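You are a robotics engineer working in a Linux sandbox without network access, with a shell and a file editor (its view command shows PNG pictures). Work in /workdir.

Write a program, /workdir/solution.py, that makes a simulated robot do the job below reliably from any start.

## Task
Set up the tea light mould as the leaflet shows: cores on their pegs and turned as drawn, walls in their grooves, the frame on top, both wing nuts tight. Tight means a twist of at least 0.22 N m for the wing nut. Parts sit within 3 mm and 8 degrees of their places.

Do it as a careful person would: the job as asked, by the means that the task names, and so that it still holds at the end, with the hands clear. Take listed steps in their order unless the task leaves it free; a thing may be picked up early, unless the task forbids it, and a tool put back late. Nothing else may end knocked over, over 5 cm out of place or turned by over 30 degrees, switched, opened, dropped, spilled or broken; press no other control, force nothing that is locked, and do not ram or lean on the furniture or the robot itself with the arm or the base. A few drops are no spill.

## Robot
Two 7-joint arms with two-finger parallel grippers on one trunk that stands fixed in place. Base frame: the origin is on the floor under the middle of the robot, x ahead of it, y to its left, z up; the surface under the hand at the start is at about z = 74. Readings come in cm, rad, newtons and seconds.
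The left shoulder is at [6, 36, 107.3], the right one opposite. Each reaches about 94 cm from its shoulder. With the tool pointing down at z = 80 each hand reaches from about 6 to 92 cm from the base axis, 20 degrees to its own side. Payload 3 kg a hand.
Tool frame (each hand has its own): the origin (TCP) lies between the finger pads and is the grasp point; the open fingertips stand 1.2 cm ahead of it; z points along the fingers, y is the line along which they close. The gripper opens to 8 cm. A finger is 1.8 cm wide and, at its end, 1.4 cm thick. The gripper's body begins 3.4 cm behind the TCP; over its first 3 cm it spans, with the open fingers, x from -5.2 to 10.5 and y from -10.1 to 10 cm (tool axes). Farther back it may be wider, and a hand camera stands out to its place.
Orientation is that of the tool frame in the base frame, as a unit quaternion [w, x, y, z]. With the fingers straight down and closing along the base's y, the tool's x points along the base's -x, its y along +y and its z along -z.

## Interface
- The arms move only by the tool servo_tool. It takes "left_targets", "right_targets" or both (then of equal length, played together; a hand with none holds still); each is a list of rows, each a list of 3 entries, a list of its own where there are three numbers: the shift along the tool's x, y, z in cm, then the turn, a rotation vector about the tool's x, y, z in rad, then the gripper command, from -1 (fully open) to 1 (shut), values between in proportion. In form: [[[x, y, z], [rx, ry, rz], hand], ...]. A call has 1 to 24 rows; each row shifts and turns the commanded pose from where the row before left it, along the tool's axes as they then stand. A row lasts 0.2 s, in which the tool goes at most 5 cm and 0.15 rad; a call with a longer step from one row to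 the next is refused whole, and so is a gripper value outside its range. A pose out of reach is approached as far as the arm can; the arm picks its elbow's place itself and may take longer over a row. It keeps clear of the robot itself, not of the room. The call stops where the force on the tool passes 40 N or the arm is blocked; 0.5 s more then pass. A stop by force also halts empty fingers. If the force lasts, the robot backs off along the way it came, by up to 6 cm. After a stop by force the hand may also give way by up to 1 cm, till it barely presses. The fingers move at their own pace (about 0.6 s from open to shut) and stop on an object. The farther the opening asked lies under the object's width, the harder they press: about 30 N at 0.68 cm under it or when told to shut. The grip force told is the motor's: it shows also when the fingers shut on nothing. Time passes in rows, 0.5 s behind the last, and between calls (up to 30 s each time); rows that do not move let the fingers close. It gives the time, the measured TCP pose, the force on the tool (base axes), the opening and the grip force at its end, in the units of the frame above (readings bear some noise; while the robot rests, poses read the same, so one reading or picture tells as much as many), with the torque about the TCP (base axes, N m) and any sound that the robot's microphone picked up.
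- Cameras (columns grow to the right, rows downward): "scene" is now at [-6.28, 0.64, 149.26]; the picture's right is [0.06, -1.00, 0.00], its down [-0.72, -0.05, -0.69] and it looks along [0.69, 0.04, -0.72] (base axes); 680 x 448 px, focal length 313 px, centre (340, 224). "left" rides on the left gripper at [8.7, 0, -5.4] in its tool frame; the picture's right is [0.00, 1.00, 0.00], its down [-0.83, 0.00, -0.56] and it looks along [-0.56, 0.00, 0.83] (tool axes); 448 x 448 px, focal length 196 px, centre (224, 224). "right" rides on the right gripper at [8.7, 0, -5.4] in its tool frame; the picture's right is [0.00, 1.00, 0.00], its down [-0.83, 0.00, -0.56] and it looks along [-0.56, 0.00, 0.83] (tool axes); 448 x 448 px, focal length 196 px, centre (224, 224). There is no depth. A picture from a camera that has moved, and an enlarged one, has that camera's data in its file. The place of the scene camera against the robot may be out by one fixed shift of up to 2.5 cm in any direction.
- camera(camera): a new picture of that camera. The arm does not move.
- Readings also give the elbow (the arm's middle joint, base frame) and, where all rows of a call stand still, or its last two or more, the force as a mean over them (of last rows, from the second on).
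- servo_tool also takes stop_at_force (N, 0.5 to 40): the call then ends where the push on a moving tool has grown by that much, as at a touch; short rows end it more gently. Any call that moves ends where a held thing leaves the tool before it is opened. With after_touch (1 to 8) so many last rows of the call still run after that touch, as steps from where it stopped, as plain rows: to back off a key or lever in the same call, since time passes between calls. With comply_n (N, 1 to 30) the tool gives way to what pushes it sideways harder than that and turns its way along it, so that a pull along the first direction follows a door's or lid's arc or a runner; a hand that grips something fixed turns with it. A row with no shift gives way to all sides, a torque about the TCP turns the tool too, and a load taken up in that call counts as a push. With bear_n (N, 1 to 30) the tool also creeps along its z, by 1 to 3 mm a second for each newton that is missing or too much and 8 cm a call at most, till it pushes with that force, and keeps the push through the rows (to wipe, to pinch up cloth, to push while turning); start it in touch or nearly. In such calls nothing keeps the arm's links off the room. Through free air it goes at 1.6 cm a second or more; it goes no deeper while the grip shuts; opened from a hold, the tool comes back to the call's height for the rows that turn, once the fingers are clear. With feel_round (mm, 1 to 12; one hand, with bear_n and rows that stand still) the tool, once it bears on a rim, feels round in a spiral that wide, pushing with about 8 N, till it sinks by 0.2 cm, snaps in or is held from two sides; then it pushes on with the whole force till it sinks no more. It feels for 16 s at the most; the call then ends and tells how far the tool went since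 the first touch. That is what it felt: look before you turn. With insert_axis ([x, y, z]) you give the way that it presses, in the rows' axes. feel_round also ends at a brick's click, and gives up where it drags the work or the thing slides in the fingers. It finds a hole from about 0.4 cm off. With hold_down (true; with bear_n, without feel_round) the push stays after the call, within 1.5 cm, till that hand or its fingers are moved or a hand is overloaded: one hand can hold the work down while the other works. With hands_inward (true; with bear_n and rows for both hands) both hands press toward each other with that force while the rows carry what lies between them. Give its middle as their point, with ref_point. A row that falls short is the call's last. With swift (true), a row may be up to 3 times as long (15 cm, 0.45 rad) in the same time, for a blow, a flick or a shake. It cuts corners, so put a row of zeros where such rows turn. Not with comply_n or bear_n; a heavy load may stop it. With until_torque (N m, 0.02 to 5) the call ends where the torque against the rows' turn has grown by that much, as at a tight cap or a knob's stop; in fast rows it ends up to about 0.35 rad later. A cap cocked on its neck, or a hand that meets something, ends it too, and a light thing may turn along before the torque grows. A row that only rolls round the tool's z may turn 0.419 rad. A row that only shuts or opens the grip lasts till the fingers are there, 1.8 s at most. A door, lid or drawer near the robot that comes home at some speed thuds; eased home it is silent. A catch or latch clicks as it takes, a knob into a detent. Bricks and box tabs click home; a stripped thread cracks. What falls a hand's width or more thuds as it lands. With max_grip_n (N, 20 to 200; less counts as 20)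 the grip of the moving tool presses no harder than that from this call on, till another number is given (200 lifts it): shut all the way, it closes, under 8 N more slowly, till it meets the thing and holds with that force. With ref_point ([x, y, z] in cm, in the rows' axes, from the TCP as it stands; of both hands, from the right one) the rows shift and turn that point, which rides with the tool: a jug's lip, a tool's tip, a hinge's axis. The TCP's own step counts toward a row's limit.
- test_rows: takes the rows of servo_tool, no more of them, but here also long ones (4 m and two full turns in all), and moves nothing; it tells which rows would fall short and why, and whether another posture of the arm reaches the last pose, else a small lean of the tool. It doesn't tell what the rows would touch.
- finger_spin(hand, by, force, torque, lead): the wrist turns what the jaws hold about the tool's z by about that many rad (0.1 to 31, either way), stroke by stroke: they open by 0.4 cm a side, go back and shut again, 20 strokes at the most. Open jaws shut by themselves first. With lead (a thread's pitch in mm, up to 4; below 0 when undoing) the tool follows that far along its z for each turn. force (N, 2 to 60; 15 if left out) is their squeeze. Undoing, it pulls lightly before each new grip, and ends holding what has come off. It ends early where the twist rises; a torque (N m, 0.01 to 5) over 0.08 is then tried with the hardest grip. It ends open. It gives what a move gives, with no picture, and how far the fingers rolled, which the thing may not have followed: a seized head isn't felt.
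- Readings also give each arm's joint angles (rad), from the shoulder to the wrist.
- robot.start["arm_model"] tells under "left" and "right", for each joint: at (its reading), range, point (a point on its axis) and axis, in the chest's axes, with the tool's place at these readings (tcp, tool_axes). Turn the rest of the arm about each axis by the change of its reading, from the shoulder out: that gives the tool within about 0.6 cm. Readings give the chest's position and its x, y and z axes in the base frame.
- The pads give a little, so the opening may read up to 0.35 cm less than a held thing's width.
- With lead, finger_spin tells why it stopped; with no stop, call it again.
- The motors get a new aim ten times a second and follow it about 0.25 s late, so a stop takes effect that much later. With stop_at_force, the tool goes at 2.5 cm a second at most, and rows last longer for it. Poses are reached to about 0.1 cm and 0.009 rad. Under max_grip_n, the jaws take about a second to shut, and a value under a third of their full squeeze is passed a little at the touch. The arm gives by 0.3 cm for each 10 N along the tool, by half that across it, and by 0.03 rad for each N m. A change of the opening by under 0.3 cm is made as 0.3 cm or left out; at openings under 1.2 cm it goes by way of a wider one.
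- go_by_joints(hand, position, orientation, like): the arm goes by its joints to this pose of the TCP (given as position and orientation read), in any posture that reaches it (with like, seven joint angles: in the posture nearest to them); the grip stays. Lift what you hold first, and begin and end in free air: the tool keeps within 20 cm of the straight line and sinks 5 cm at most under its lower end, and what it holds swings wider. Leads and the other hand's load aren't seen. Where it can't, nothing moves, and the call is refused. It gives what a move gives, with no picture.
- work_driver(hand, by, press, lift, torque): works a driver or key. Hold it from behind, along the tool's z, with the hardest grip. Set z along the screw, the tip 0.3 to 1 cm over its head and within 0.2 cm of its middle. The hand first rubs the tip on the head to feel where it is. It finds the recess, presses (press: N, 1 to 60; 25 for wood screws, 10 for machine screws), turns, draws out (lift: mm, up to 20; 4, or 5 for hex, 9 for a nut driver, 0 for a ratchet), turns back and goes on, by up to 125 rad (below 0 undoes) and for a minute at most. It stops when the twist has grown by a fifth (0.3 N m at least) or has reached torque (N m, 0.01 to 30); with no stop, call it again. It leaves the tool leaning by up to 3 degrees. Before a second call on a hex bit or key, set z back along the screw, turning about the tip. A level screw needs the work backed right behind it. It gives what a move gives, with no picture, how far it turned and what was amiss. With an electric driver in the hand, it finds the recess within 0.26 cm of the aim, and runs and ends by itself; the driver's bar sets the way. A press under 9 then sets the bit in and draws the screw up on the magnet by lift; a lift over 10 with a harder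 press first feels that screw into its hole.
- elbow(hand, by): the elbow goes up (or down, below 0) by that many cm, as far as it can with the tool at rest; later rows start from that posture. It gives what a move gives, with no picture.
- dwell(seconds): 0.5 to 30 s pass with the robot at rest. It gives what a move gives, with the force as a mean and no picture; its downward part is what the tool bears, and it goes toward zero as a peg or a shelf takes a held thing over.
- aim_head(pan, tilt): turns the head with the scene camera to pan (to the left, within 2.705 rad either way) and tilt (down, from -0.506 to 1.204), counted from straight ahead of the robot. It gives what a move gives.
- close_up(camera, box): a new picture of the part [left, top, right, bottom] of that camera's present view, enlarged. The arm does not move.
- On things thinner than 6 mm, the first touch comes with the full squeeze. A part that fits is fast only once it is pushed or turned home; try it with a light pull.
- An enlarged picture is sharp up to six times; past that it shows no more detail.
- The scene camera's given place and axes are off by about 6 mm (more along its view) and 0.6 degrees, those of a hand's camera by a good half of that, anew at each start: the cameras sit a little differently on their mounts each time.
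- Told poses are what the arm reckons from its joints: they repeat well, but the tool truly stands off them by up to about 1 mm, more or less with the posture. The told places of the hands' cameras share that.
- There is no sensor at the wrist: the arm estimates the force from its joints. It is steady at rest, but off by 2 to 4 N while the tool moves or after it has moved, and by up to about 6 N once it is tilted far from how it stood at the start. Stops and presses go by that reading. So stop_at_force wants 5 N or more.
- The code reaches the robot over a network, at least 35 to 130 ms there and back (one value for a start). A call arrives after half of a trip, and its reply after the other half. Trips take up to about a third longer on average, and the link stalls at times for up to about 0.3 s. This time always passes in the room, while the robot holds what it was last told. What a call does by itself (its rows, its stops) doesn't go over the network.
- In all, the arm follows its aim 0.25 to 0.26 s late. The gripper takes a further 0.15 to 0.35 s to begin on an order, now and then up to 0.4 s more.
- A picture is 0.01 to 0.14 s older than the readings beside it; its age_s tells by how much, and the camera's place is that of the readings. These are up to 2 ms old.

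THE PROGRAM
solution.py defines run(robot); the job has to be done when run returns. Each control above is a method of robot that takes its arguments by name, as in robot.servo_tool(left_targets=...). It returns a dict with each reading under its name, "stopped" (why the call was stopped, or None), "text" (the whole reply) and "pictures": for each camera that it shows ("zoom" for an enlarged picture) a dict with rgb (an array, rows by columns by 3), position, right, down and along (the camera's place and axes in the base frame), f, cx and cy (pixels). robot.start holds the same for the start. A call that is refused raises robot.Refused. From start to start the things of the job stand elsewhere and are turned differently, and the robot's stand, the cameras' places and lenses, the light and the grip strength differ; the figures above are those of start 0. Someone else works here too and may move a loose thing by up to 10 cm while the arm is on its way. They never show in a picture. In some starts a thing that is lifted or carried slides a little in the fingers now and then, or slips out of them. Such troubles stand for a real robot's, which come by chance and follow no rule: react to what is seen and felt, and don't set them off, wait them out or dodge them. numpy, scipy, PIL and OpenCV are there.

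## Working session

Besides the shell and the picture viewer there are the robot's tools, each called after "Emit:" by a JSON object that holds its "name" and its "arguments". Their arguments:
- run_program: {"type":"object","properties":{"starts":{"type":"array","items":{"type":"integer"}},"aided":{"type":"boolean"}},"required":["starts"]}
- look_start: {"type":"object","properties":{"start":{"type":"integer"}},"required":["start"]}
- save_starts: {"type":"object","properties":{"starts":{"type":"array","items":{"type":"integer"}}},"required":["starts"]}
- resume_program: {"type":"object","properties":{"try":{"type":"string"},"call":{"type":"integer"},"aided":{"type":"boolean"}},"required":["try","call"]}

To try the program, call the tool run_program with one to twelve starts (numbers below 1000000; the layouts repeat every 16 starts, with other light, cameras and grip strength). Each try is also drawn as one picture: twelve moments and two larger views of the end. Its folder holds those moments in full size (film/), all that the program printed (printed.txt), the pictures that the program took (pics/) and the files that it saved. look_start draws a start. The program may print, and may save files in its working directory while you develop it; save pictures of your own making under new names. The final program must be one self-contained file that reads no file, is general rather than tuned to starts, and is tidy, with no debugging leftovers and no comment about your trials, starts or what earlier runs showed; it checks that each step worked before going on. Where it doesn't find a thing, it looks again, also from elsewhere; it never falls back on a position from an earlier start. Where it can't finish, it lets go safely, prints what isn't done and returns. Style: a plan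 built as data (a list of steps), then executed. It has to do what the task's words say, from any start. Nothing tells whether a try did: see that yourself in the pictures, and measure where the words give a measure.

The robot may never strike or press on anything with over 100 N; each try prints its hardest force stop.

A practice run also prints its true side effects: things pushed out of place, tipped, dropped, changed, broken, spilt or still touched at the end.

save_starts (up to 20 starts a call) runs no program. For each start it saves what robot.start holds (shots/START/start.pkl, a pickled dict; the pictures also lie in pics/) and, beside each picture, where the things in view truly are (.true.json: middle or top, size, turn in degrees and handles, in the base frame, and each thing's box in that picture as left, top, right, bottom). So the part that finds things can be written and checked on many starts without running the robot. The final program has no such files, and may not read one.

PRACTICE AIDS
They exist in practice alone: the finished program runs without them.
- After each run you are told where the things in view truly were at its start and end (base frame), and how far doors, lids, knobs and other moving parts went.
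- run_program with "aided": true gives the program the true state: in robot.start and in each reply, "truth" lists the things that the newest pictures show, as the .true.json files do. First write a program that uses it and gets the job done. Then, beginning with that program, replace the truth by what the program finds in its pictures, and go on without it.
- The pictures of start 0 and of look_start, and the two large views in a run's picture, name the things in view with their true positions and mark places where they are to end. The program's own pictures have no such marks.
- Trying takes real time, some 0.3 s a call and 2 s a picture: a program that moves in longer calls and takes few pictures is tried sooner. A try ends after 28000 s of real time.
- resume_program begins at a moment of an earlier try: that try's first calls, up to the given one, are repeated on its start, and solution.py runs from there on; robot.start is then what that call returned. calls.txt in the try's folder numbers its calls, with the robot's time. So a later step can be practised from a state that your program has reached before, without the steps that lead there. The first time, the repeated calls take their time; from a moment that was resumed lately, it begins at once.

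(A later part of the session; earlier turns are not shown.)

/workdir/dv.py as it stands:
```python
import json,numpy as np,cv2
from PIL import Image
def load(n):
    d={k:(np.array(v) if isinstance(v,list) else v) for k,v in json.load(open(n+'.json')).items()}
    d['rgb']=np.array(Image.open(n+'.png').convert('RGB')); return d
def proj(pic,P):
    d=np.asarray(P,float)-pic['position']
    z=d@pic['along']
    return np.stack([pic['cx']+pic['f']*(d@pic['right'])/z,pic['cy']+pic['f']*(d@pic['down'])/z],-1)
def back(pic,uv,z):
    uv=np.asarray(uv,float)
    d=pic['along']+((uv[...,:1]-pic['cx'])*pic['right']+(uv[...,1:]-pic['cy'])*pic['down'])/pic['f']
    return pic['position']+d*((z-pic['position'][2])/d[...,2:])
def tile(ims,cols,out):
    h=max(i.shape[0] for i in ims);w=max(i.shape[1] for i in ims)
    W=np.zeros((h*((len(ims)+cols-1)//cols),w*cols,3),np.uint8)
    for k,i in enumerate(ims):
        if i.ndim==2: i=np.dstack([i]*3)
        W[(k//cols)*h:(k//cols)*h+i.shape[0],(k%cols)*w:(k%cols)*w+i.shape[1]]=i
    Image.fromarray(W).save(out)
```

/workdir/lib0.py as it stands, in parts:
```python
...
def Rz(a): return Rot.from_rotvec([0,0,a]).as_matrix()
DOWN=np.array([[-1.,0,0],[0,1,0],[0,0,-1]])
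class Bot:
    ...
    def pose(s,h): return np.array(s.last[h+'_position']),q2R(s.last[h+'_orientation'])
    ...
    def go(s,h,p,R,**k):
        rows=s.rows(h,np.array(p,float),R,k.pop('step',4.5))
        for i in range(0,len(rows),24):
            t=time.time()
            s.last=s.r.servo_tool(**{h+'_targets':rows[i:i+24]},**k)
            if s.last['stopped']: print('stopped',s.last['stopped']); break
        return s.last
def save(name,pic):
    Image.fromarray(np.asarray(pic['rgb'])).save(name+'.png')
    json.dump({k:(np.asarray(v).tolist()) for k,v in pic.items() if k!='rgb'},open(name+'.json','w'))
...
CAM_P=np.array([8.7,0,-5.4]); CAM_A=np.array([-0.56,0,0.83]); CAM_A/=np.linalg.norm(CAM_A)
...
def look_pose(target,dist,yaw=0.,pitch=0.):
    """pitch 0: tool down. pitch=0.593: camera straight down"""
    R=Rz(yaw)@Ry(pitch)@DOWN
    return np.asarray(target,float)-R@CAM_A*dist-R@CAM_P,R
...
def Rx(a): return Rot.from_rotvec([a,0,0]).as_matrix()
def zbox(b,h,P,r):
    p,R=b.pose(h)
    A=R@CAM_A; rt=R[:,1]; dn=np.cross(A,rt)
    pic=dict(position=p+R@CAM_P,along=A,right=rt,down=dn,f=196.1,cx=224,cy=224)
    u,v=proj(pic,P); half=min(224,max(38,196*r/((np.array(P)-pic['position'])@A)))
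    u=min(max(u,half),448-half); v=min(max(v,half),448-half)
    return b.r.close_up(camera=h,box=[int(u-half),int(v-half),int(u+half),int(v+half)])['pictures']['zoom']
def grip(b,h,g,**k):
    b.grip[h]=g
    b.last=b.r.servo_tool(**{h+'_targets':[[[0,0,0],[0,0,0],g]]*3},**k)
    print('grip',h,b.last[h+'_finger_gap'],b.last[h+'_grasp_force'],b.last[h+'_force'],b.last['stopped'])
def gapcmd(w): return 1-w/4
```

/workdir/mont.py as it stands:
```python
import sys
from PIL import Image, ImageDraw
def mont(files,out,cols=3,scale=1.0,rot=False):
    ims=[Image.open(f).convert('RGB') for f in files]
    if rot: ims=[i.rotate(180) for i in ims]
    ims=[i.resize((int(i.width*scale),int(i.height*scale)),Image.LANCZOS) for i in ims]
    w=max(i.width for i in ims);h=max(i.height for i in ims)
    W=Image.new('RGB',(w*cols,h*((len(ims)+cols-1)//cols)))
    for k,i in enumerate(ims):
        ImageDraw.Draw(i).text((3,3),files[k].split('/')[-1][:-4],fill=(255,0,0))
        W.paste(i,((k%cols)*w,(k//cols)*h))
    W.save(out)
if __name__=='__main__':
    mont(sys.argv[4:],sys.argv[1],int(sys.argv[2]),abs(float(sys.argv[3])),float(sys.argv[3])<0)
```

View /workdir/pics/a.png

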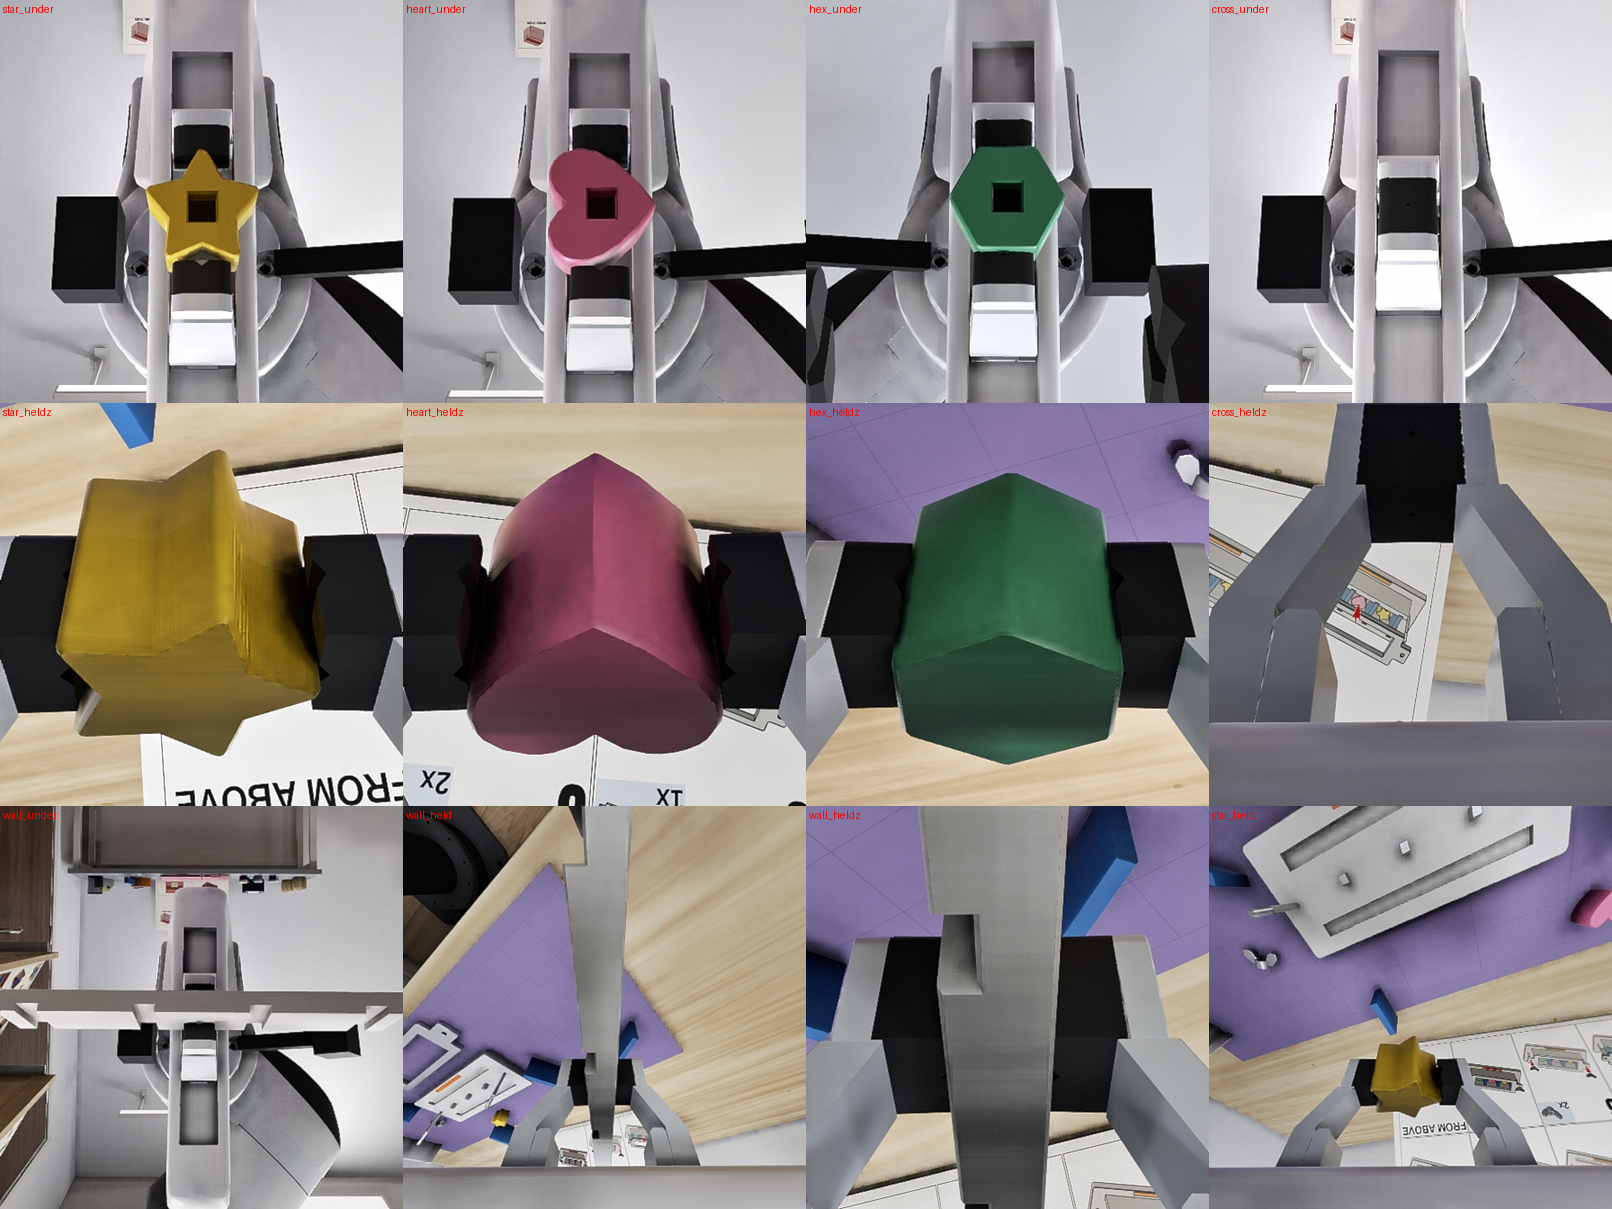

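```bash
cd /workdir
cat lib0.py > solution.py; cat >> solution.py <<'E'
def run(robot):
    b=Bot(robot)
    b.go('left',[50,25,104],DOWN)
    Rv=Rx(np.pi/2-0.593)@Rz(np.pi/2)@DOWN
    b.go('right',np.array([50,-22,106])-Rv@CAM_P,Rv)
    b.grip['left']=gapcmd(1.0)
    for k,yaw in enumerate((0,np.pi/2)):
        b.go('left',[50,8,100],Rz(yaw)@DOWN)
        p,R=b.pose('left'); json.dump([p.tolist(),R.tolist()],open(f'hand{k}_pose.json','w'))
        save(f'hand{k}',zbox(b,'right',p+[0,0,6],13))
        save(f'hand{k}z',zbox(b,'right',p+[0,0,2],5))
        save(f'hand{k}f',robot.camera(camera='right')['pictures']['right'])
    b.go('right',[45,-30,108],DOWN)
    B=np.array([54.8,3.0,76.0])
    S=B+[0,12,6]
    b.go('left',[45,15,100],DOWN)
    b.grip['left']=-1
    p,R=look_pose(S+[0,0,-1],15,0,-0.45); b.go('left',p,R); print(p)
    save('stud',zbox(b,'left',S,2)); save('peg',zbox(b,'left',B+[0,6,0],2));save('groove',zbox(b,'left',B+[-3,10,0],2))
    b.go('left',[45,15,100],DOWN)
    p,R=look_pose([43,15,75.8],15,0,0.4); b.go('left',p,R); print(p)
    save('hole',zbox(b,'left',[43,14,75.8],4))
E
```

```text
(no output)
```

Emit:
{"name": "run_program", "arguments": {"starts": [3]}}

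```text
start 3: the program ran to its end; ended at 24 s after 19 calls; force stops 0; side effects: none; picture: runs/010_start3/film.png
truly, at the start (base frame, cm): mould base middle [54.8, 3.0, 78.8], turned -90.0 degrees; star core middle [65.2, -0.7, 76.1], turned -21.0 degrees; heart core middle [66.1, 20.1, 76.1], turned -89.0 degrees; hexagon core middle [42.6, -21.6, 76.1], turned 159.0 degrees; grooved wall middle [49.0, 41.9, 77.0], turned 144.0 degrees; grooved wall middle [56.5, -37.1, 77.0], turned 19.0 degrees; cross wall middle [61.0, 37.6, 76.8], turned -149.0 degrees; cross wall middle [58.1, 21.5, 76.8], turned 105.0 degrees; cross wall middle [49.6, -15.2, 76.8], turned -35.0 degrees; cross wall middle [70.0, -6.1, 76.8], turned -88.0 degrees; clamp frame middle [43.0, 2.9, 75.3], turned -90.0 degrees; wing nut middle [66.0, 29.6, 75.5], turned 1.0 degrees; wing nut middle [57.9, -17.5, 75.5], turned -121.0 degrees; work board middle [54.8, 3.0, 74.4], turned -90.0 degrees; mould leaflet middle [91.9, 9.4, 87.3], turned -100.0 degrees
truly, at the end (base frame, cm): mould base middle [54.8, 3.0, 78.8], turned -90.0 degrees; star core middle [65.2, -0.7, 76.1], turned -21.0 degrees; heart core middle [66.1, 20.1, 76.1], turned -89.0 degrees; hexagon core middle [42.6, -21.6, 76.1], turned 159.0 degrees; grooved wall middle [49.0, 41.9, 77.0], turned 144.0 degrees; grooved wall middle [56.5, -37.1, 77.0], turned 19.0 degrees; cross wall middle [61.0, 37.6, 76.8], turned -149.0 degrees; cross wall middle [58.1, 21.5, 76.8], turned 105.0 degrees; cross wall middle [49.6, -15.2, 76.8], turned -35.0 degrees; cross wall middle [70.0, -6.1, 76.8], turned -88.0 degrees; clamp frame middle [43.0, 2.9, 75.3], turned -90.0 degrees; wing nut middle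 [66.0, 29.6, 75.5], turned 1.0 degrees; wing nut middle [57.9, -17.5, 75.5], turned -121.0 degrees; work board middle [54.8, 3.0, 74.4], turned -90.0 degrees
[52.0198206  15.         87.46921334]
[46.02532167 15.         82.15826607]
```

```bash
cd /workdir; P=runs/010_start3; python3 mont.py pics/a.png 4 -1 $P/hand[01].png $P/hand[01]z.png $P/{stud,peg,groove,hole}.png
```

```text
(no output)
```

View /workdir/pics/a.png

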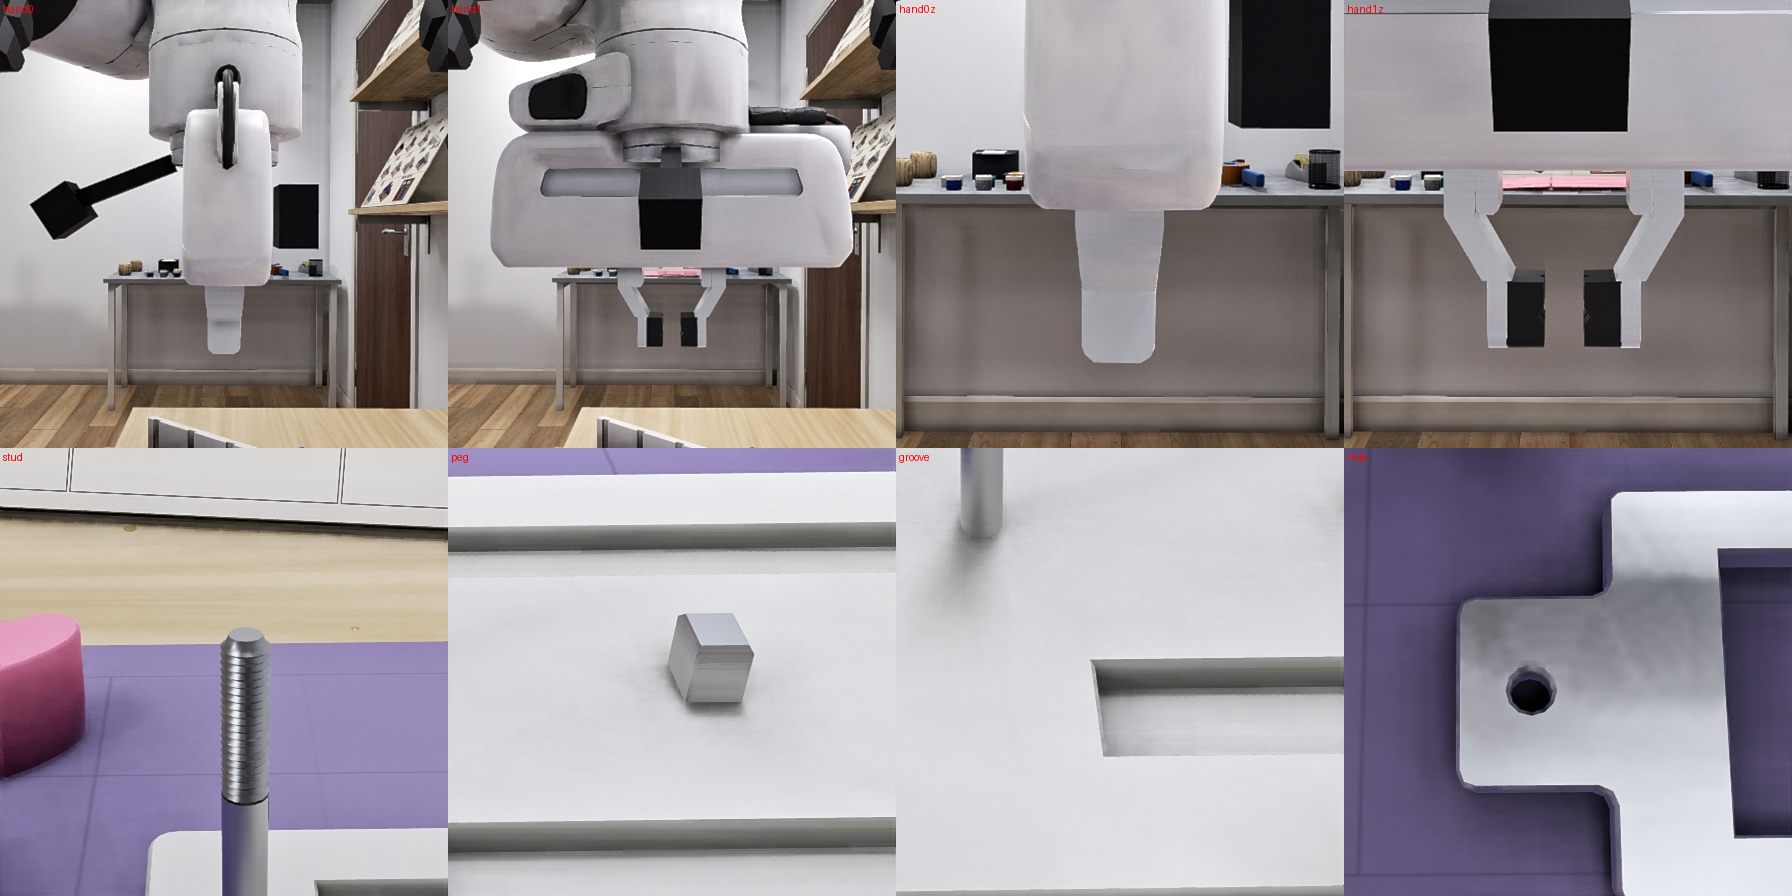

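```bash
cd /workdir; python3 - <<'E'
from dv import *
P='runs/010_start3/'
def meas(name,pose,axis,pts):
    pic=load(P+name); p,R=map(np.array,json.load(open(P+pose+'_pose.json')))
    for lab,x,y,depth in pts:
        u,v=447-x,447-y
        d=R.T@(pic['along']+((u-pic['cx'])*pic['right']+(v-pic['cy'])*pic['down'])/pic['f']); o=R.T@(pic['position']-p)
        sg=np.sign(o[axis]); t=(sg*depth-o[axis])/d[axis]
        print(name,lab,np.round(o+t*d,2))
meas('hand0','hand0',1,[('tipL',208,353,1.9),('tipR',240,353,1.9),('bodyBL',186,285,9.5),('bodyBR',268,285,9.5),('bodyL',183,200,9.5),('bodyR',271,200,9.5),('bodyTop',200,110,9),
 ('box',274,184,1.2),('box',319,184,1.2),('box',319,249,1.2),('box',274,249,1.2),('cam',30,206,1.3),('cam',62,181,1.3),('cam',97,213,1.3),('cam',57,240,1.3),('bar',175,157,.5),('bar',178,168,.5),('l7',149,130,0),('l7',302,130,0),('l7b',225,141,4.3),('flange',172,165,0),('flange',280,165,0)])
meas('hand1','hand1',0,[('tip',647-448,347,.9),('tip',662-448,347,.9),('tip',681-448,347,.9),('tip',706-448,347,.9),('body',500-448,267,1.9),('body',845-448,267,1.9),('body',491-448,235,1.5),('body',853-448,235,1.5),('bodytop',520-448,138,1.5),('bodytop',830-448,134,1.5),('cam',640-448,249,9),('cam',701-448,249,9),('pilot',509-448,100,5),('pilot',525-448,130,5),('pilot',600-448,52,4),('cable',825-448,112,0),('l7',748-448,100,0)])
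meas('hand1z','hand1',0,[('pad',1508-1344,347,.9),('pad',1544-1344,347,.9),('padtop',1544-1344,282,.9),('out',1488-1344,347,.9),('out',1487-1344,280,.9),('knee',1445-1344,212,1.),('knee',1445-1344,172,1.),('in',1497-1344,212,1.),('pad',1585-1344,347,.9),('out',1640-1344,347,.9),('knee',1684-1344,212,1.)])
meas('hand0z','hand0',1,[('tip',1082-896,350,1.9),('tip',1155-896,350,1.9),('tip',1120-896,363,1.9),('root',1075-896,212,2.9),('root',1164-896,212,2.9),('box',1241-896,128,1.2),('box',1330-896,128,1.2)])
E
```

```text
hand0 tipL [ 0.65 -1.9   1.01]
hand0 tipR [-1.09 -1.9   1.  ]
hand0 bodyBL [ 1.43 -9.5  -3.59]
hand0 bodyBR [-1.82 -9.5  -3.59]
hand0 bodyL [ 1.56 -9.5  -6.95]
hand0 bodyR [-1.93 -9.5  -6.97]
hand0 bodyTop [  0.91  -9.   -10.63]
hand0 box [-2.99 -1.2  -8.24]
hand0 box [-5.5  -1.2  -8.25]
hand0 box [-5.51 -1.2  -4.63]
hand0 box [-3.   -1.2  -4.62]
hand0 cam [10.52 -1.3  -6.96]
hand0 cam [ 8.76 -1.3  -8.35]
hand0 cam [ 6.83 -1.3  -6.59]
hand0 cam [ 9.03 -1.3  -5.09]
hand0 bar [ 2.58 -0.5  -9.81]
hand0 bar [ 2.41 -0.5  -9.19]
hand0 l7 [  4.13   0.   -11.43]
hand0 l7 [ -4.75   0.   -11.48]
hand0 l7b [ -0.19  -4.3  -10.13]
hand0 flange [ 2.8   0.   -9.41]
hand0 flange [-3.47  0.   -9.44]
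hand1 tip [0.9  1.17 0.97]
hand1 tip [0.9  0.32 0.97]
hand1 tip [ 0.9  -0.75  0.97]
hand1 tip [ 0.9  -2.16  0.98]
hand1 body [ 1.9   9.1  -3.66]
hand1 body [ 1.9  -9.66 -3.58]
hand1 body [ 1.5   9.72 -5.39]
hand1 body [  1.5  -10.24  -5.31]
hand1 bodytop [  1.5    8.09 -10.74]
hand1 bodytop [  1.5   -9.   -10.87]
hand1 cam [ 9.    1.04 -4.99]
hand1 cam [ 9.   -1.44 -4.98]
hand1 pilot [  5.     7.6  -12.02]
hand1 pilot [  5.     6.83 -10.56]
hand1 pilot [  4.     3.31 -14.64]
hand1 cable [  0.    -9.17 -12.4 ]
hand1 l7 [  0.    -4.71 -13.12]
hand1z pad [0.9  1.24 0.93]
hand1z pad [0.9  0.33 0.94]
hand1z padtop [ 0.9   0.32 -0.71]
hand1z out [0.9  1.75 0.93]
hand1z out [ 0.9   1.77 -0.76]
hand1z knee [ 1.    2.81 -2.5 ]
hand1z knee [ 1.    2.81 -3.51]
hand1z in [ 1.   1.5 -2.5]
hand1z pad [ 0.9  -0.71  0.94]
hand1z out [ 0.9  -2.1   0.95]
hand1z knee [ 1.   -3.21 -2.48]
hand0z tip [ 0.71 -1.9   0.75]
hand0z tip [-1.06 -1.9   0.75]
hand0z tip [-0.21 -1.9   1.06]
hand0z root [ 0.87 -2.9  -2.72]
hand0z root [-1.21 -2.9  -2.72]
hand0z box [-3.22 -1.2  -4.61]
hand0z box [-5.44 -1.2  -4.62]
```

```bash
cd /workdir
cat >> dv.py <<'E'
from scipy.ndimage import map_coordinates, gaussian_filter1d
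def scan(pic,A,B,thr=6,step=0.005):
    A=np.array(A,float);B=np.array(B,float);L=np.linalg.norm(B-A);t=np.arange(0,L,step)
    uv=proj(pic,A+np.outer(t/L,B-A))-0.5
    v=np.stack([map_coordinates(pic['rgb'][...,c].astype(float),[uv[:,1],uv[:,0]],order=1,mode='nearest') for c in range(3)],1)
    px=np.linalg.norm(uv[-1]-uv[0])/len(t)
    g=np.linalg.norm(gaussian_filter1d(v,0.9/px,axis=0,order=1),axis=1)/px
    k=[i for i in range(1,len(g)-1) if g[i]>g[i-1] and g[i]>=g[i+1] and g[i]>thr]
    return [(round(float(t[i]-L/2),3),int(g[i])) for i in k]
E
python3 - <<'E'
from dv import *
P='runs/008_start3/'
c=np.array([54.8,3.0,76.0])
p=load(P+'base0_1'); print('base across',scan(p,c+[-6.5,2,0],c+[6.5,2,0]))
print('across peg',scan(p,c+[-1,0,0.8],c+[1,0,0.8],4)); print('along peg',scan(p,c+[0,-1,0.8],c+[0,1,0.8],4))
print('stripe',scan(p,c+[-4.7,-6,0],c+[-4.7,6,0]))
p=load(P+'base0'); print('along',scan(p,c+[1.5,-14.5,0],c+[1.5,14.5,0])); print('groove',scan(p,c+[3.1,-14.5,0],c+[3.1,14.5,0]));print('mid',scan(p,c+[0,-14.5,0],c+[0,14.5,0]))
c=np.array([43.0,2.9,75.8]);p=load(P+'frame0')
for x in (0,1.2,2.2,3.2): print('frame along',x,scan(p,c+[x,-14.5,0],c+[x,14.5,0],20))
for y in (0,9.5,12): print('frame across',y,scan(p,c+[-5,y,0],c+[5,y,0],20))
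c=np.array([49.0,41.9,79.3]);p=load(P+'wall0');u=np.array([np.cos(np.radians(144)),np.sin(np.radians(144)),0]);n=np.array([-u[1],u[0],0])
for o in (-0.3,0.3,0.45): print('wall',o,scan(p,c+n*o-u*11.5,c+n*o+u*11.5,15))
p=load(P+'wall0_1')
for o in (0,3): print('wall x',o,scan(p,c+u*o-n,c+u*o+n,8))
print(scan(p,c+n*.4-u*4,c+n*.4+u*4,8))
E
```

```text
base across [(-5.825, 64), (-5.565, 55), (-4.72, 59), (-4.18, 90), (-3.875, 22), (-3.73, 9), (-3.025, 6), (-2.765, 40), (2.265, 82), (2.375, 15), (2.505, 12), (2.765, 6), (3.19, 6), (3.32, 8), (3.535, 22), (3.68, 39), (5.305, 64), (5.335, 62), (5.55, 7), (5.67, 7)]
across peg [(-0.955, 4), (-0.87, 8), (-0.78, 7), (-0.66, 11), (-0.57, 33), (0.135, 36), (0.36, 12), (0.465, 9), (0.545, 9), (0.81, 4)]
along peg [(-0.875, 7), (-0.77, 6), (-0.595, 32), (0.1, 25), (0.185, 7), (0.375, 11), (0.49, 6)]
stripe [(-4.995, 53), (-0.6, 11), (-0.26, 6), (-0.04, 15), (0.25, 10), (0.52, 12), (1.08, 10)]
along [(-14.26, 82), (13.765, 72), (14.325, 8)]
groove [(-14.225, 71), (-11.235, 49), (-10.835, 12), (-10.51, 9), (10.115, 8), (10.47, 30), (10.79, 81), (13.785, 71), (14.335, 7)]
mid [(-12.625, 9), (-12.36, 45), (-12.12, 8), (-7.86, 8), (-7.5, 7), (-7.255, 7), (-6.415, 29), (-6.03, 16), (-5.715, 13), (-1.435, 8), (-1.025, 11), (-0.785, 11), (-0.6, 27), (0.095, 21), (0.25, 13), (0.49, 7), (0.775, 6), (4.95, 9), (5.31, 11), (5.58, 24), (5.92, 46), (6.63, 10), (6.775, 14), (11.735, 6), (12.48, 7), (12.895, 6), (13.73, 61), (14.33, 7)]
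frame along 0 [(-13.64, 70), (-12.755, 77), (-11.98, 116), (-8.935, 87), (8.475, 113), (11.69, 91), (12.145, 93), (13.185, 83)]
frame along 1.2 [(-13.655, 64), (-8.92, 72), (8.5, 91), (13.16, 71)]
frame along 2.2 [(-10.865, 88), (-8.895, 85), (8.515, 111), (10.475, 95)]
frame along 3.2 [(-10.85, 78), (10.465, 76)]
frame across 0 [(-3.925, 117), (-2.755, 131), (-2.3, 24), (2.39, 83), (3.54, 92)]
frame across 9.5 [(-4.04, 99), (3.415, 101)]
frame across 12 [(-2.055, 99), (-0.735, 120), (0.055, 124), (1.36, 112)]
wall -0.3 []
wall 0.3 []
wall 0.45 [(-9.975, 45), (-9.85, 15), (-8.77, 24), (-3.815, 33), (-2.615, 24), (8.45, 15), (10.5, 16)]
wall x 0 [(-0.315, 69), (0.865, 25), (0.92, 70)]
wall x 3 [(-0.3, 53), (0.46, 25), (0.52, 69)]
[]
```

```bash
mkdir -p /workdir/src; cd /workdir; cat > src/a_geometry.py <<'E'
import itertools

import cv2
import numpy as np
from scipy.spatial import ConvexHull
from scipy.spatial.transform import Rotation

# ---------------------------------------------------------------- poses (cm, rad)

X, Y, Z = np.eye(3)


def unit(v):
    v = np.asarray(v, float)
    return v / np.maximum(np.linalg.norm(v, axis=-1, keepdims=True), 1e-12)


def turn(vector):
    return Rotation.from_rotvec(vector).as_matrix()


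def turn_vector(R):
    return Rotation.from_matrix(R).as_rotvec()


def pose(p=(0, 0, 0), R=np.eye(3)):
    T = np.eye(4)
    T[:3, :3], T[:3, 3] = R, p
    return T


def inverse(T):
    return pose(-T[:3, :3].T @ T[:3, 3], T[:3, :3].T)


def apply(T, points):
    return np.asarray(points, float) @ T[:3, :3].T + T[:3, 3]


def shifted(T, by):
    return pose(T[:3, 3] + by, T[:3, :3])


def nudged(T, step):
    """T shifted by step[:3] and turned about its own origin by step[3:], in the outer axes."""
    return pose(T[:3, 3] + step[:3], turn(step[3:]) @ T[:3, :3])


def difference(A, B):
    """The step that nudges B into A."""
    return np.r_[A[:3, 3] - B[:3, 3], turn_vector(A[:3, :3] @ B[:3, :3].T)]


def apart(A, B):
    """Distance and angle between two poses."""
    step = difference(A, B)
    return np.linalg.norm(step[:3]), np.linalg.norm(step[3:])


# ---------------------------------------------------------------- solids


def box(x0, x1, y0, y1, z0, z1):
    return np.array(list(itertools.product((x0, x1), (y0, y1), (z0, z1))), float)


def prism(outline, *heights):
    return np.array([(x, y, z) for x, y in outline for z in heights], float)


def circle(radius, count=16, x=0.0, y=0.0):
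    a = np.arange(count) * 2 * np.pi / count
    return np.c_[x + radius * np.cos(a), y + radius * np.sin(a)]


def rounded(x0, x1, y0, y1, r):
    centres = itertools.product((x0 + r, x1 - r), (y0 + r, y1 - r))
    return np.vstack([circle(r, 12, x, y) for x, y in centres])


def mirrored(pieces, *axes):
    for axis in axes:
        pieces = pieces + [p * (1 - 2 * axis) for p in pieces]
    return pieces


def spaced(a, b, step):
    count = max(1, int(round(np.linalg.norm(b - a) / step)))
    return a + np.outer((np.arange(count) + 0.5) / count, b - a)


class Solid:
    """A union of convex pieces, with points along the edges that a camera can see.

    marks are closed outlines drawn on a face, given as (corners, the face's normal).
    """

    def __init__(self, pieces, marks=(), bevel=0.0, step=0.25):
        hulls = [ConvexHull(piece) for piece in pieces]
        self.pieces = [h.points[h.vertices] for h in hulls]
        self.planes = [np.unique(h.equations.round(6), axis=0) for h in hulls]
        self.corners = np.vstack(self.pieces)
        self.low, self.high = self.corners.min(0), self.corners.max(0)
        self.middle = (self.low + self.high) / 2
        self.radius = np.linalg.norm(self.corners - self.middle, axis=1).max()
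        rows = []
        for h in hulls:
            for i, neighbours in enumerate(h.neighbors):
                for j in neighbours[neighbours > i]:
                    n1, n2 = h.equations[i, :3], h.equations[j, :3]
                    if n1 @ n2 < 0.9999:
                        a, b = h.points[np.intersect1d(h.simplices[i], h.simplices[j])]
                        cut = bevel * (max(abs(n1[2]), abs(n2[2])) > 0.99)
                        rows += [np.r_[p, unit(b - a), n1, n2, cut] for p in spaced(a, b, step)]
        rows = np.array(rows)
        out = np.ones(len(rows), bool)
        for n in (rows[:, 6:9], rows[:, 9:12]):
            out &= self.distance(rows[:, :3] + 0.02 * n) > 0.005
        rows = list(rows[out])
        for corners, n in marks:
            for a, b in zip(corners, np.roll(corners, 1, axis=0)):
                rows += [np.r_[p, unit(b - a), n, n, -1] for p in spaced(a, b, step)]
        rows = np.array(rows)
        self.p, self.t, self.n1, self.n2 = np.split(rows[:, :12], 4, axis=1)
        self.bevel = np.maximum(rows[:, 12], 0)
        self.sharp = (np.sum(self.n1 * self.n2, axis=1) < 0.5) | (rows[:, 12] < 0)

    def distance(self, points):
        """A lower bound of the distance from the solid, below zero inside."""
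        return np.min([(points @ q[:, :3].T + q[:, 3]).max(-1) for q in self.planes], axis=0)

    def hides(self, eye, points, grow=0.0):
        """Which of the points lie behind the solid, seen from the eye."""
        hidden = np.zeros(len(points), bool)
        for q in self.planes:
            start = q[:, :3] @ eye + q[:, 3] - grow
            rate = (points - eye) @ q[:, :3].T
            cut = -start / np.where(np.abs(rate) < 1e-9, 1e-9, rate)
            enter = np.where(rate <= -1e-9, cut, 0).max(1)
            leave = np.where(rate > -1e-9, cut, 1).min(1)
            hidden |= np.maximum(enter, 0) < np.minimum(leave, 1)
        return hidden

    def edges(self, eye):
        """Points, directions and outward normals of the edges in sight, and which are outline."""
        sight = unit(eye - self.p)
        a, b = np.sum(self.n1 * sight, axis=1), np.sum(self.n2 * sight, axis=1)
        outline = (a > 0) != (b > 0)
        keep = outline | (self.sharp & (np.minimum(a, b) > 0.1))
        keep &= np.abs(np.sum(self.t * sight, axis=1)) < 0.97
        keep[keep] = ~self.hides(eye, self.p[keep], -0.01)
        p, t, n1, n2, cut, outline = (v[keep] for v in (self.p, self.t, self.n1, self.n2, self.bevel, outline))
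        m = unit(np.cross(t, sight[keep]))
        m *= np.where(np.sum(m * (n1 + n2), axis=1) < 0, -1, 1)[:, None]
        least = np.minimum(np.sum(m * n1, axis=1), np.sum(m * n2, axis=1))
        p = p - cut[:, None] * np.where(outline[:, None], m * least[:, None], (n1 + n2) / 2)
        return p, t, m, outline

E
cat > dims.py <<'E'
import sys; sys.path.insert(0,'src')
from a_geometry import *
from dv import load,tile
from scipy.spatial import cKDTree
from scipy.ndimage import gaussian_filter1d
def cam(pic,corr): return pose(pic['position'],np.c_[pic['right'],pic['down'],pic['along']])@corr
def measure(pic,C,S,T,reach,occl=()):
    eye=apply(inverse(T),C[:3,3]); p,t,m,o=S.edges(eye)
    W=apply(T,p); Pc=apply(inverse(C),W); f=pic['f']; c=np.array([pic['cx'],pic['cy']])
    uv=c+f*Pc[:,:2]/Pc[:,2:]; tc=t@T[:3,:3].T@C[:3,:3]
    d=unit(tc[:,:2]-Pc[:,:2]*tc[:,2:]/Pc[:,2:]); n=np.c_[-d[:,1],d[:,0]]
    R=np.maximum(reach*f/Pc[:,2],2.0); H,Wd=pic['rgb'].shape[:2]
    ok=(Pc[:,2]>1)&(uv[:,0]>R)&(uv[:,1]>R)&(uv[:,0]<Wd-R)&(uv[:,1]<H-R)
    dirs=Pc[:,1]/Pc[:,2]; ok&=(dirs<0.29)|('held' in pic)
    if ok.sum()<5: return None
    p,t,W,Pc,uv,n,R,d=(v[ok] for v in (p,t,W,Pc,uv,n,R,d))
    k=np.linspace(-1.25,1.25,31); sp=np.median(R)/12
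    img=cv2.GaussianBlur(pic['rgb'].astype(np.float32),(0,0),max(0.6,sp))
    prof=0
    for off in (-1.5,0,1.5):
        xy=(uv[:,None]+off*d[:,None]+n[:,None]*(R[:,None]*k)[...,None]-0.5).astype(np.float32)
        prof=prof+cv2.remap(img,xy[...,0],xy[...,1],cv2.INTER_CUBIC,borderMode=cv2.BORDER_REPLICATE)/3
    g=np.linalg.norm(prof[:,2:]-prof[:,:-2],axis=2)/(2*R[:,None]/12); kk=k[1:-1]
    peak=(g[:,1:-1]>g[:,:-2])&(g[:,1:-1]>=g[:,2:]); sc=g[:,1:-1]*peak*np.exp(-kk[1:-1]**2*1.5)
    j=sc.argmax(1)+1; i=np.arange(len(j)); a,b,c_=g[i,j-1],g[i,j],g[i,j+1]
    off=(kk[j]+0.5*(a-c_)/np.minimum(a-2*b+c_,-1e-6)/12)*R
    good=sc.max(1)*max(1,sp)>5
    G=np.c_[n,-np.sum(n*Pc[:,:2],1)/Pc[:,2]]*(f/Pc[:,2:])
    s=Pc[:,2]/f
    return dict(p=p[good],t=t[good],W=W[good],Pc=Pc[good],G=(G*s[:,None])[good],r=(off*s)[good],uv=uv[good],s=s[good])
def fit(build,par,T,pics,corr,free,camfree,sched=(0.5,0.35,0.25,0.15,0.1,0.07,0.05,0.05),flat=True,slack=0.04):
    par=dict(par); sl={}
    key=lambda p:tuple(p['position'])
    st=sorted({key(p) for p in pics}); sl={k:np.eye(4) for k in st}; T0=T.copy()
    for reach in sched:
        S=build(**par); fr=free if reach<0.3 else []
        D=[]
        for k in fr:
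            S2=build(**{**par,k:par[k]+0.004})
            tr=cKDTree(np.c_[S2.p,S2.n1+S2.n2]); _,ix=tr.query(np.c_[S.p,S.n1+S.n2]); dd=(S2.p[ix]-S.p); dd-=S.t*np.sum(dd*S.t,1,keepdims=True); dd/=0.004; dd[np.linalg.norm(dd,axis=1)>5]=0; D.append(dd)
        tr=cKDTree(np.c_[S.p,np.abs(S.t)]); N=12+len(fr)+6*len(st); A=[];B=[];Wt=[]
        for pic in pics:
            C=cam(pic,corr@sl[key(pic)]); M=measure(pic,C,S,T,reach)
            if M is None: continue
            g=M['G']@C[:3,:3].T; J=np.zeros((len(g),N))
            J[:,:3]=g; J[:,3:6]=np.cross(M['W']-T[:3,3],g); J[:,6:9]=-M['G']; J[:,9:12]=-np.cross(M['Pc'],M['G'])
            _,ix=tr.query(np.c_[M['p'],np.abs(M['t'])])
            for q in range(len(fr)): J[:,12+q]=np.sum((D[q][ix]@T[:3,:3].T)*g,1)
            o=12+len(fr)+6*st.index(key(pic)); J[:,o:o+6]=J[:,6:12]
            A.append(J);B.append(M['r']);Wt.append(1/np.hypot(0.02,M['s']))
        A=np.vstack(A);B=np.concatenate(B);Wt=np.concatenate(Wt)
        sig=np.r_[1,1,0.05 if flat else 1,[0.001 if flat else 1]*2,1,[0.5 if camfree else 1e-5]*3,[0.01 if camfree else 1e-6]*3,[0.1]*len(fr),([slack]*3+[slack/60]*3)*len(st)]
        x0=np.zeros(N); x0[2:5]=difference(T,T0)[2:5]*flat
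        for i,k in enumerate(st): x0[12+len(fr)+6*i:18+len(fr)+6*i]=difference(sl[k],np.eye(4))
        x=np.zeros(N)
        for _ in range(6):
            w=0.3*Wt**2/(1+((B-A@x)/(reach*0.35))**2)**2 
            Hh=A.T@(A*w[:,None])+np.diag(1/sig**2); x=np.linalg.solve(Hh,A.T@(w*B)-x0/sig**2)
        T=nudged(T,x[:6]); corr=corr@pose(x[6:9],turn(x[9:12]))
        for q,k in enumerate(fr): par[k]+=x[12+q]
        for i,k in enumerate(st): y=x[12+len(fr)+6*i:18+len(fr)+6*i]; sl[k]=sl[k]@pose(y[:3],turn(y[3:]))
    sd=np.sqrt(np.diag(np.linalg.inv(Hh)))
    print('n',len(B),'mad',np.median(np.abs(B)).round(4),'T',T[:3,3].round(3),np.degrees(turn_vector(T[:3,:3])).round(2),'corr',corr[:3,3].round(3),np.degrees(turn_vector(corr[:3,:3])).round(2))
    print({k:(round(float(par[k]),3),round(float(sd[12+q]),3)) for q,k in enumerate(fr)})
    print('slack',np.round([difference(sl[k],np.eye(4))[:3] for k in st],2).tolist())
    return par,T,corr,{k:corr@v for k,v in sl.items()}
def draw(pic,S,T,corr,scale=1):
    C=cam(pic,corr); p,t,m,o=S.edges(apply(inverse(T),C[:3,3])); Pc=apply(inverse(C)@T,p)
    uv=np.array([pic['cx'],pic['cy']])+pic['f']*Pc[:,:2]/Pc[:,2:]
    im=cv2.resize(pic['rgb'],None,fx=scale,fy=scale)
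    for (u,v) in uv*scale-0.5: cv2.circle(im,(int(u*16),int(v*16)),14,(255,0,0),-1,cv2.LINE_AA,4)
    return im
E
cat > d1.py <<'E'
from dims import *
import pickle
P='runs/008_start3/'
def base(L,W,T,g0,g1,gl,gd,px,pw,pt,ph,sx,sr,sh,y0,y1,sl,r):
    pcs=[prism(rounded(-L,L,-W,W,r),0,T-gd),box(-L+1,L-1,-g0,g0,T-gd-.1,T)]
    pcs+=mirrored([box(-L+1,L-1,g1,W,0.1,T)],Y)
    pcs+=mirrored([prism([q for q in rounded(-L,L,-W,W,r) if q[0]>0]+[(gl,W),(gl,-W)],0.1,T)],X)
    for x in (-px,0,px): pcs.append(np.vstack([box(x-pw,x+pw,-pw,pw,T-.1,T+ph-.2),box(x-pt,x+pt,-pt,pt,T,T+ph)]))
    for x in (-sx,sx): pcs.append(np.vstack([prism(circle(sr,16,x),T-.1,sh-.18),prism(circle(sr*.7,16,x),sh)]))
    return Solid(pcs,[(prism([(-sl,-y0),(sl,-y0),(sl,-y1),(-sl,-y1)],T),Z)],0.05)
par=dict(L=13.5,W=5.4,T=1.5,g0=2.43,g1=3.79,gl=10.6,gd=.5,px=5.95,pw=.35,pt=.27,ph=.8,sx=12,sr=.3,sh=8,y0=4.3,y1=5.1,sl=4.6,r=.6)
pics=[load(P+f'base{i}{s}') for i in range(6) for s in ('','_0','_1','_2')]
T=pose([54.8,3.0,74.8],turn(-Z*np.pi/2))
free=[k for k in par if k not in('gd','r','L')]
par,T,corr,sl=fit(base,par,T,pics,np.eye(4),free,True,sched=(.8,.6,.5,.35,.29,.25,.2,.15,.1,.07,.05,.05))
pickle.dump(corr,open('corr3.pkl','wb'))
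S=base(**par); tile([draw(p,S,T,sl[tuple(p['position'])]) for p in (pics[1],pics[5],pics[6],pics[17])],4,'pics/a.png')
E
time python3 d1.py
```

```text
n 12396 mad 0.0074 T [54.845  2.927 74.891] [-4.000e-02  0.000e+00 -8.961e+01] corr [0.141 0.17  0.481] [-0.15  0.07  0.31]
{'W': (5.393, 0.003), 'T': (1.444, 0.011), 'g0': (2.435, 0.002), 'g1': (3.766, 0.003), 'gl': (10.585, 0.008), 'px': (6.008, 0.005), 'pw': (0.403, 0.003), 'pt': (0.357, 0.004), 'ph': (1.015, 0.01), 'sx': (11.91, 0.007), 'sr': (0.299, 0.003), 'sh': (7.875, 0.019), 'y0': (4.302, 0.005), 'y1': (5.118, 0.005), 'sl': (4.51, 0.009)}
slack [[-0.01, -0.01, -0.02], [0.0, -0.02, -0.01], [0.0, -0.02, -0.02], [-0.0, -0.01, -0.01], [-0.02, -0.01, -0.01], [0.01, 0.01, 0.02], [0.01, 0.0, 0.01], [-0.0, 0.0, 0.01], [0.01, 0.03, 0.01], [0.01, 0.03, 0.02], [0.01, 0.0, 0.01], [-0.03, 0.01, -0.01], [0.0, -0.01, 0.0], [-0.01, 0.01, -0.02], [0.0, -0.0, -0.01], [0.01, -0.0, 0.01], [0.01, 0.0, 0.0], [-0.01, 0.01, -0.02], [-0.0, -0.01, 0.01], [0.0, -0.01, 0.0], [0.0, -0.01, 0.02]]
real	0m11.897s
user	0m13.685s
sys	0m0.165s
```

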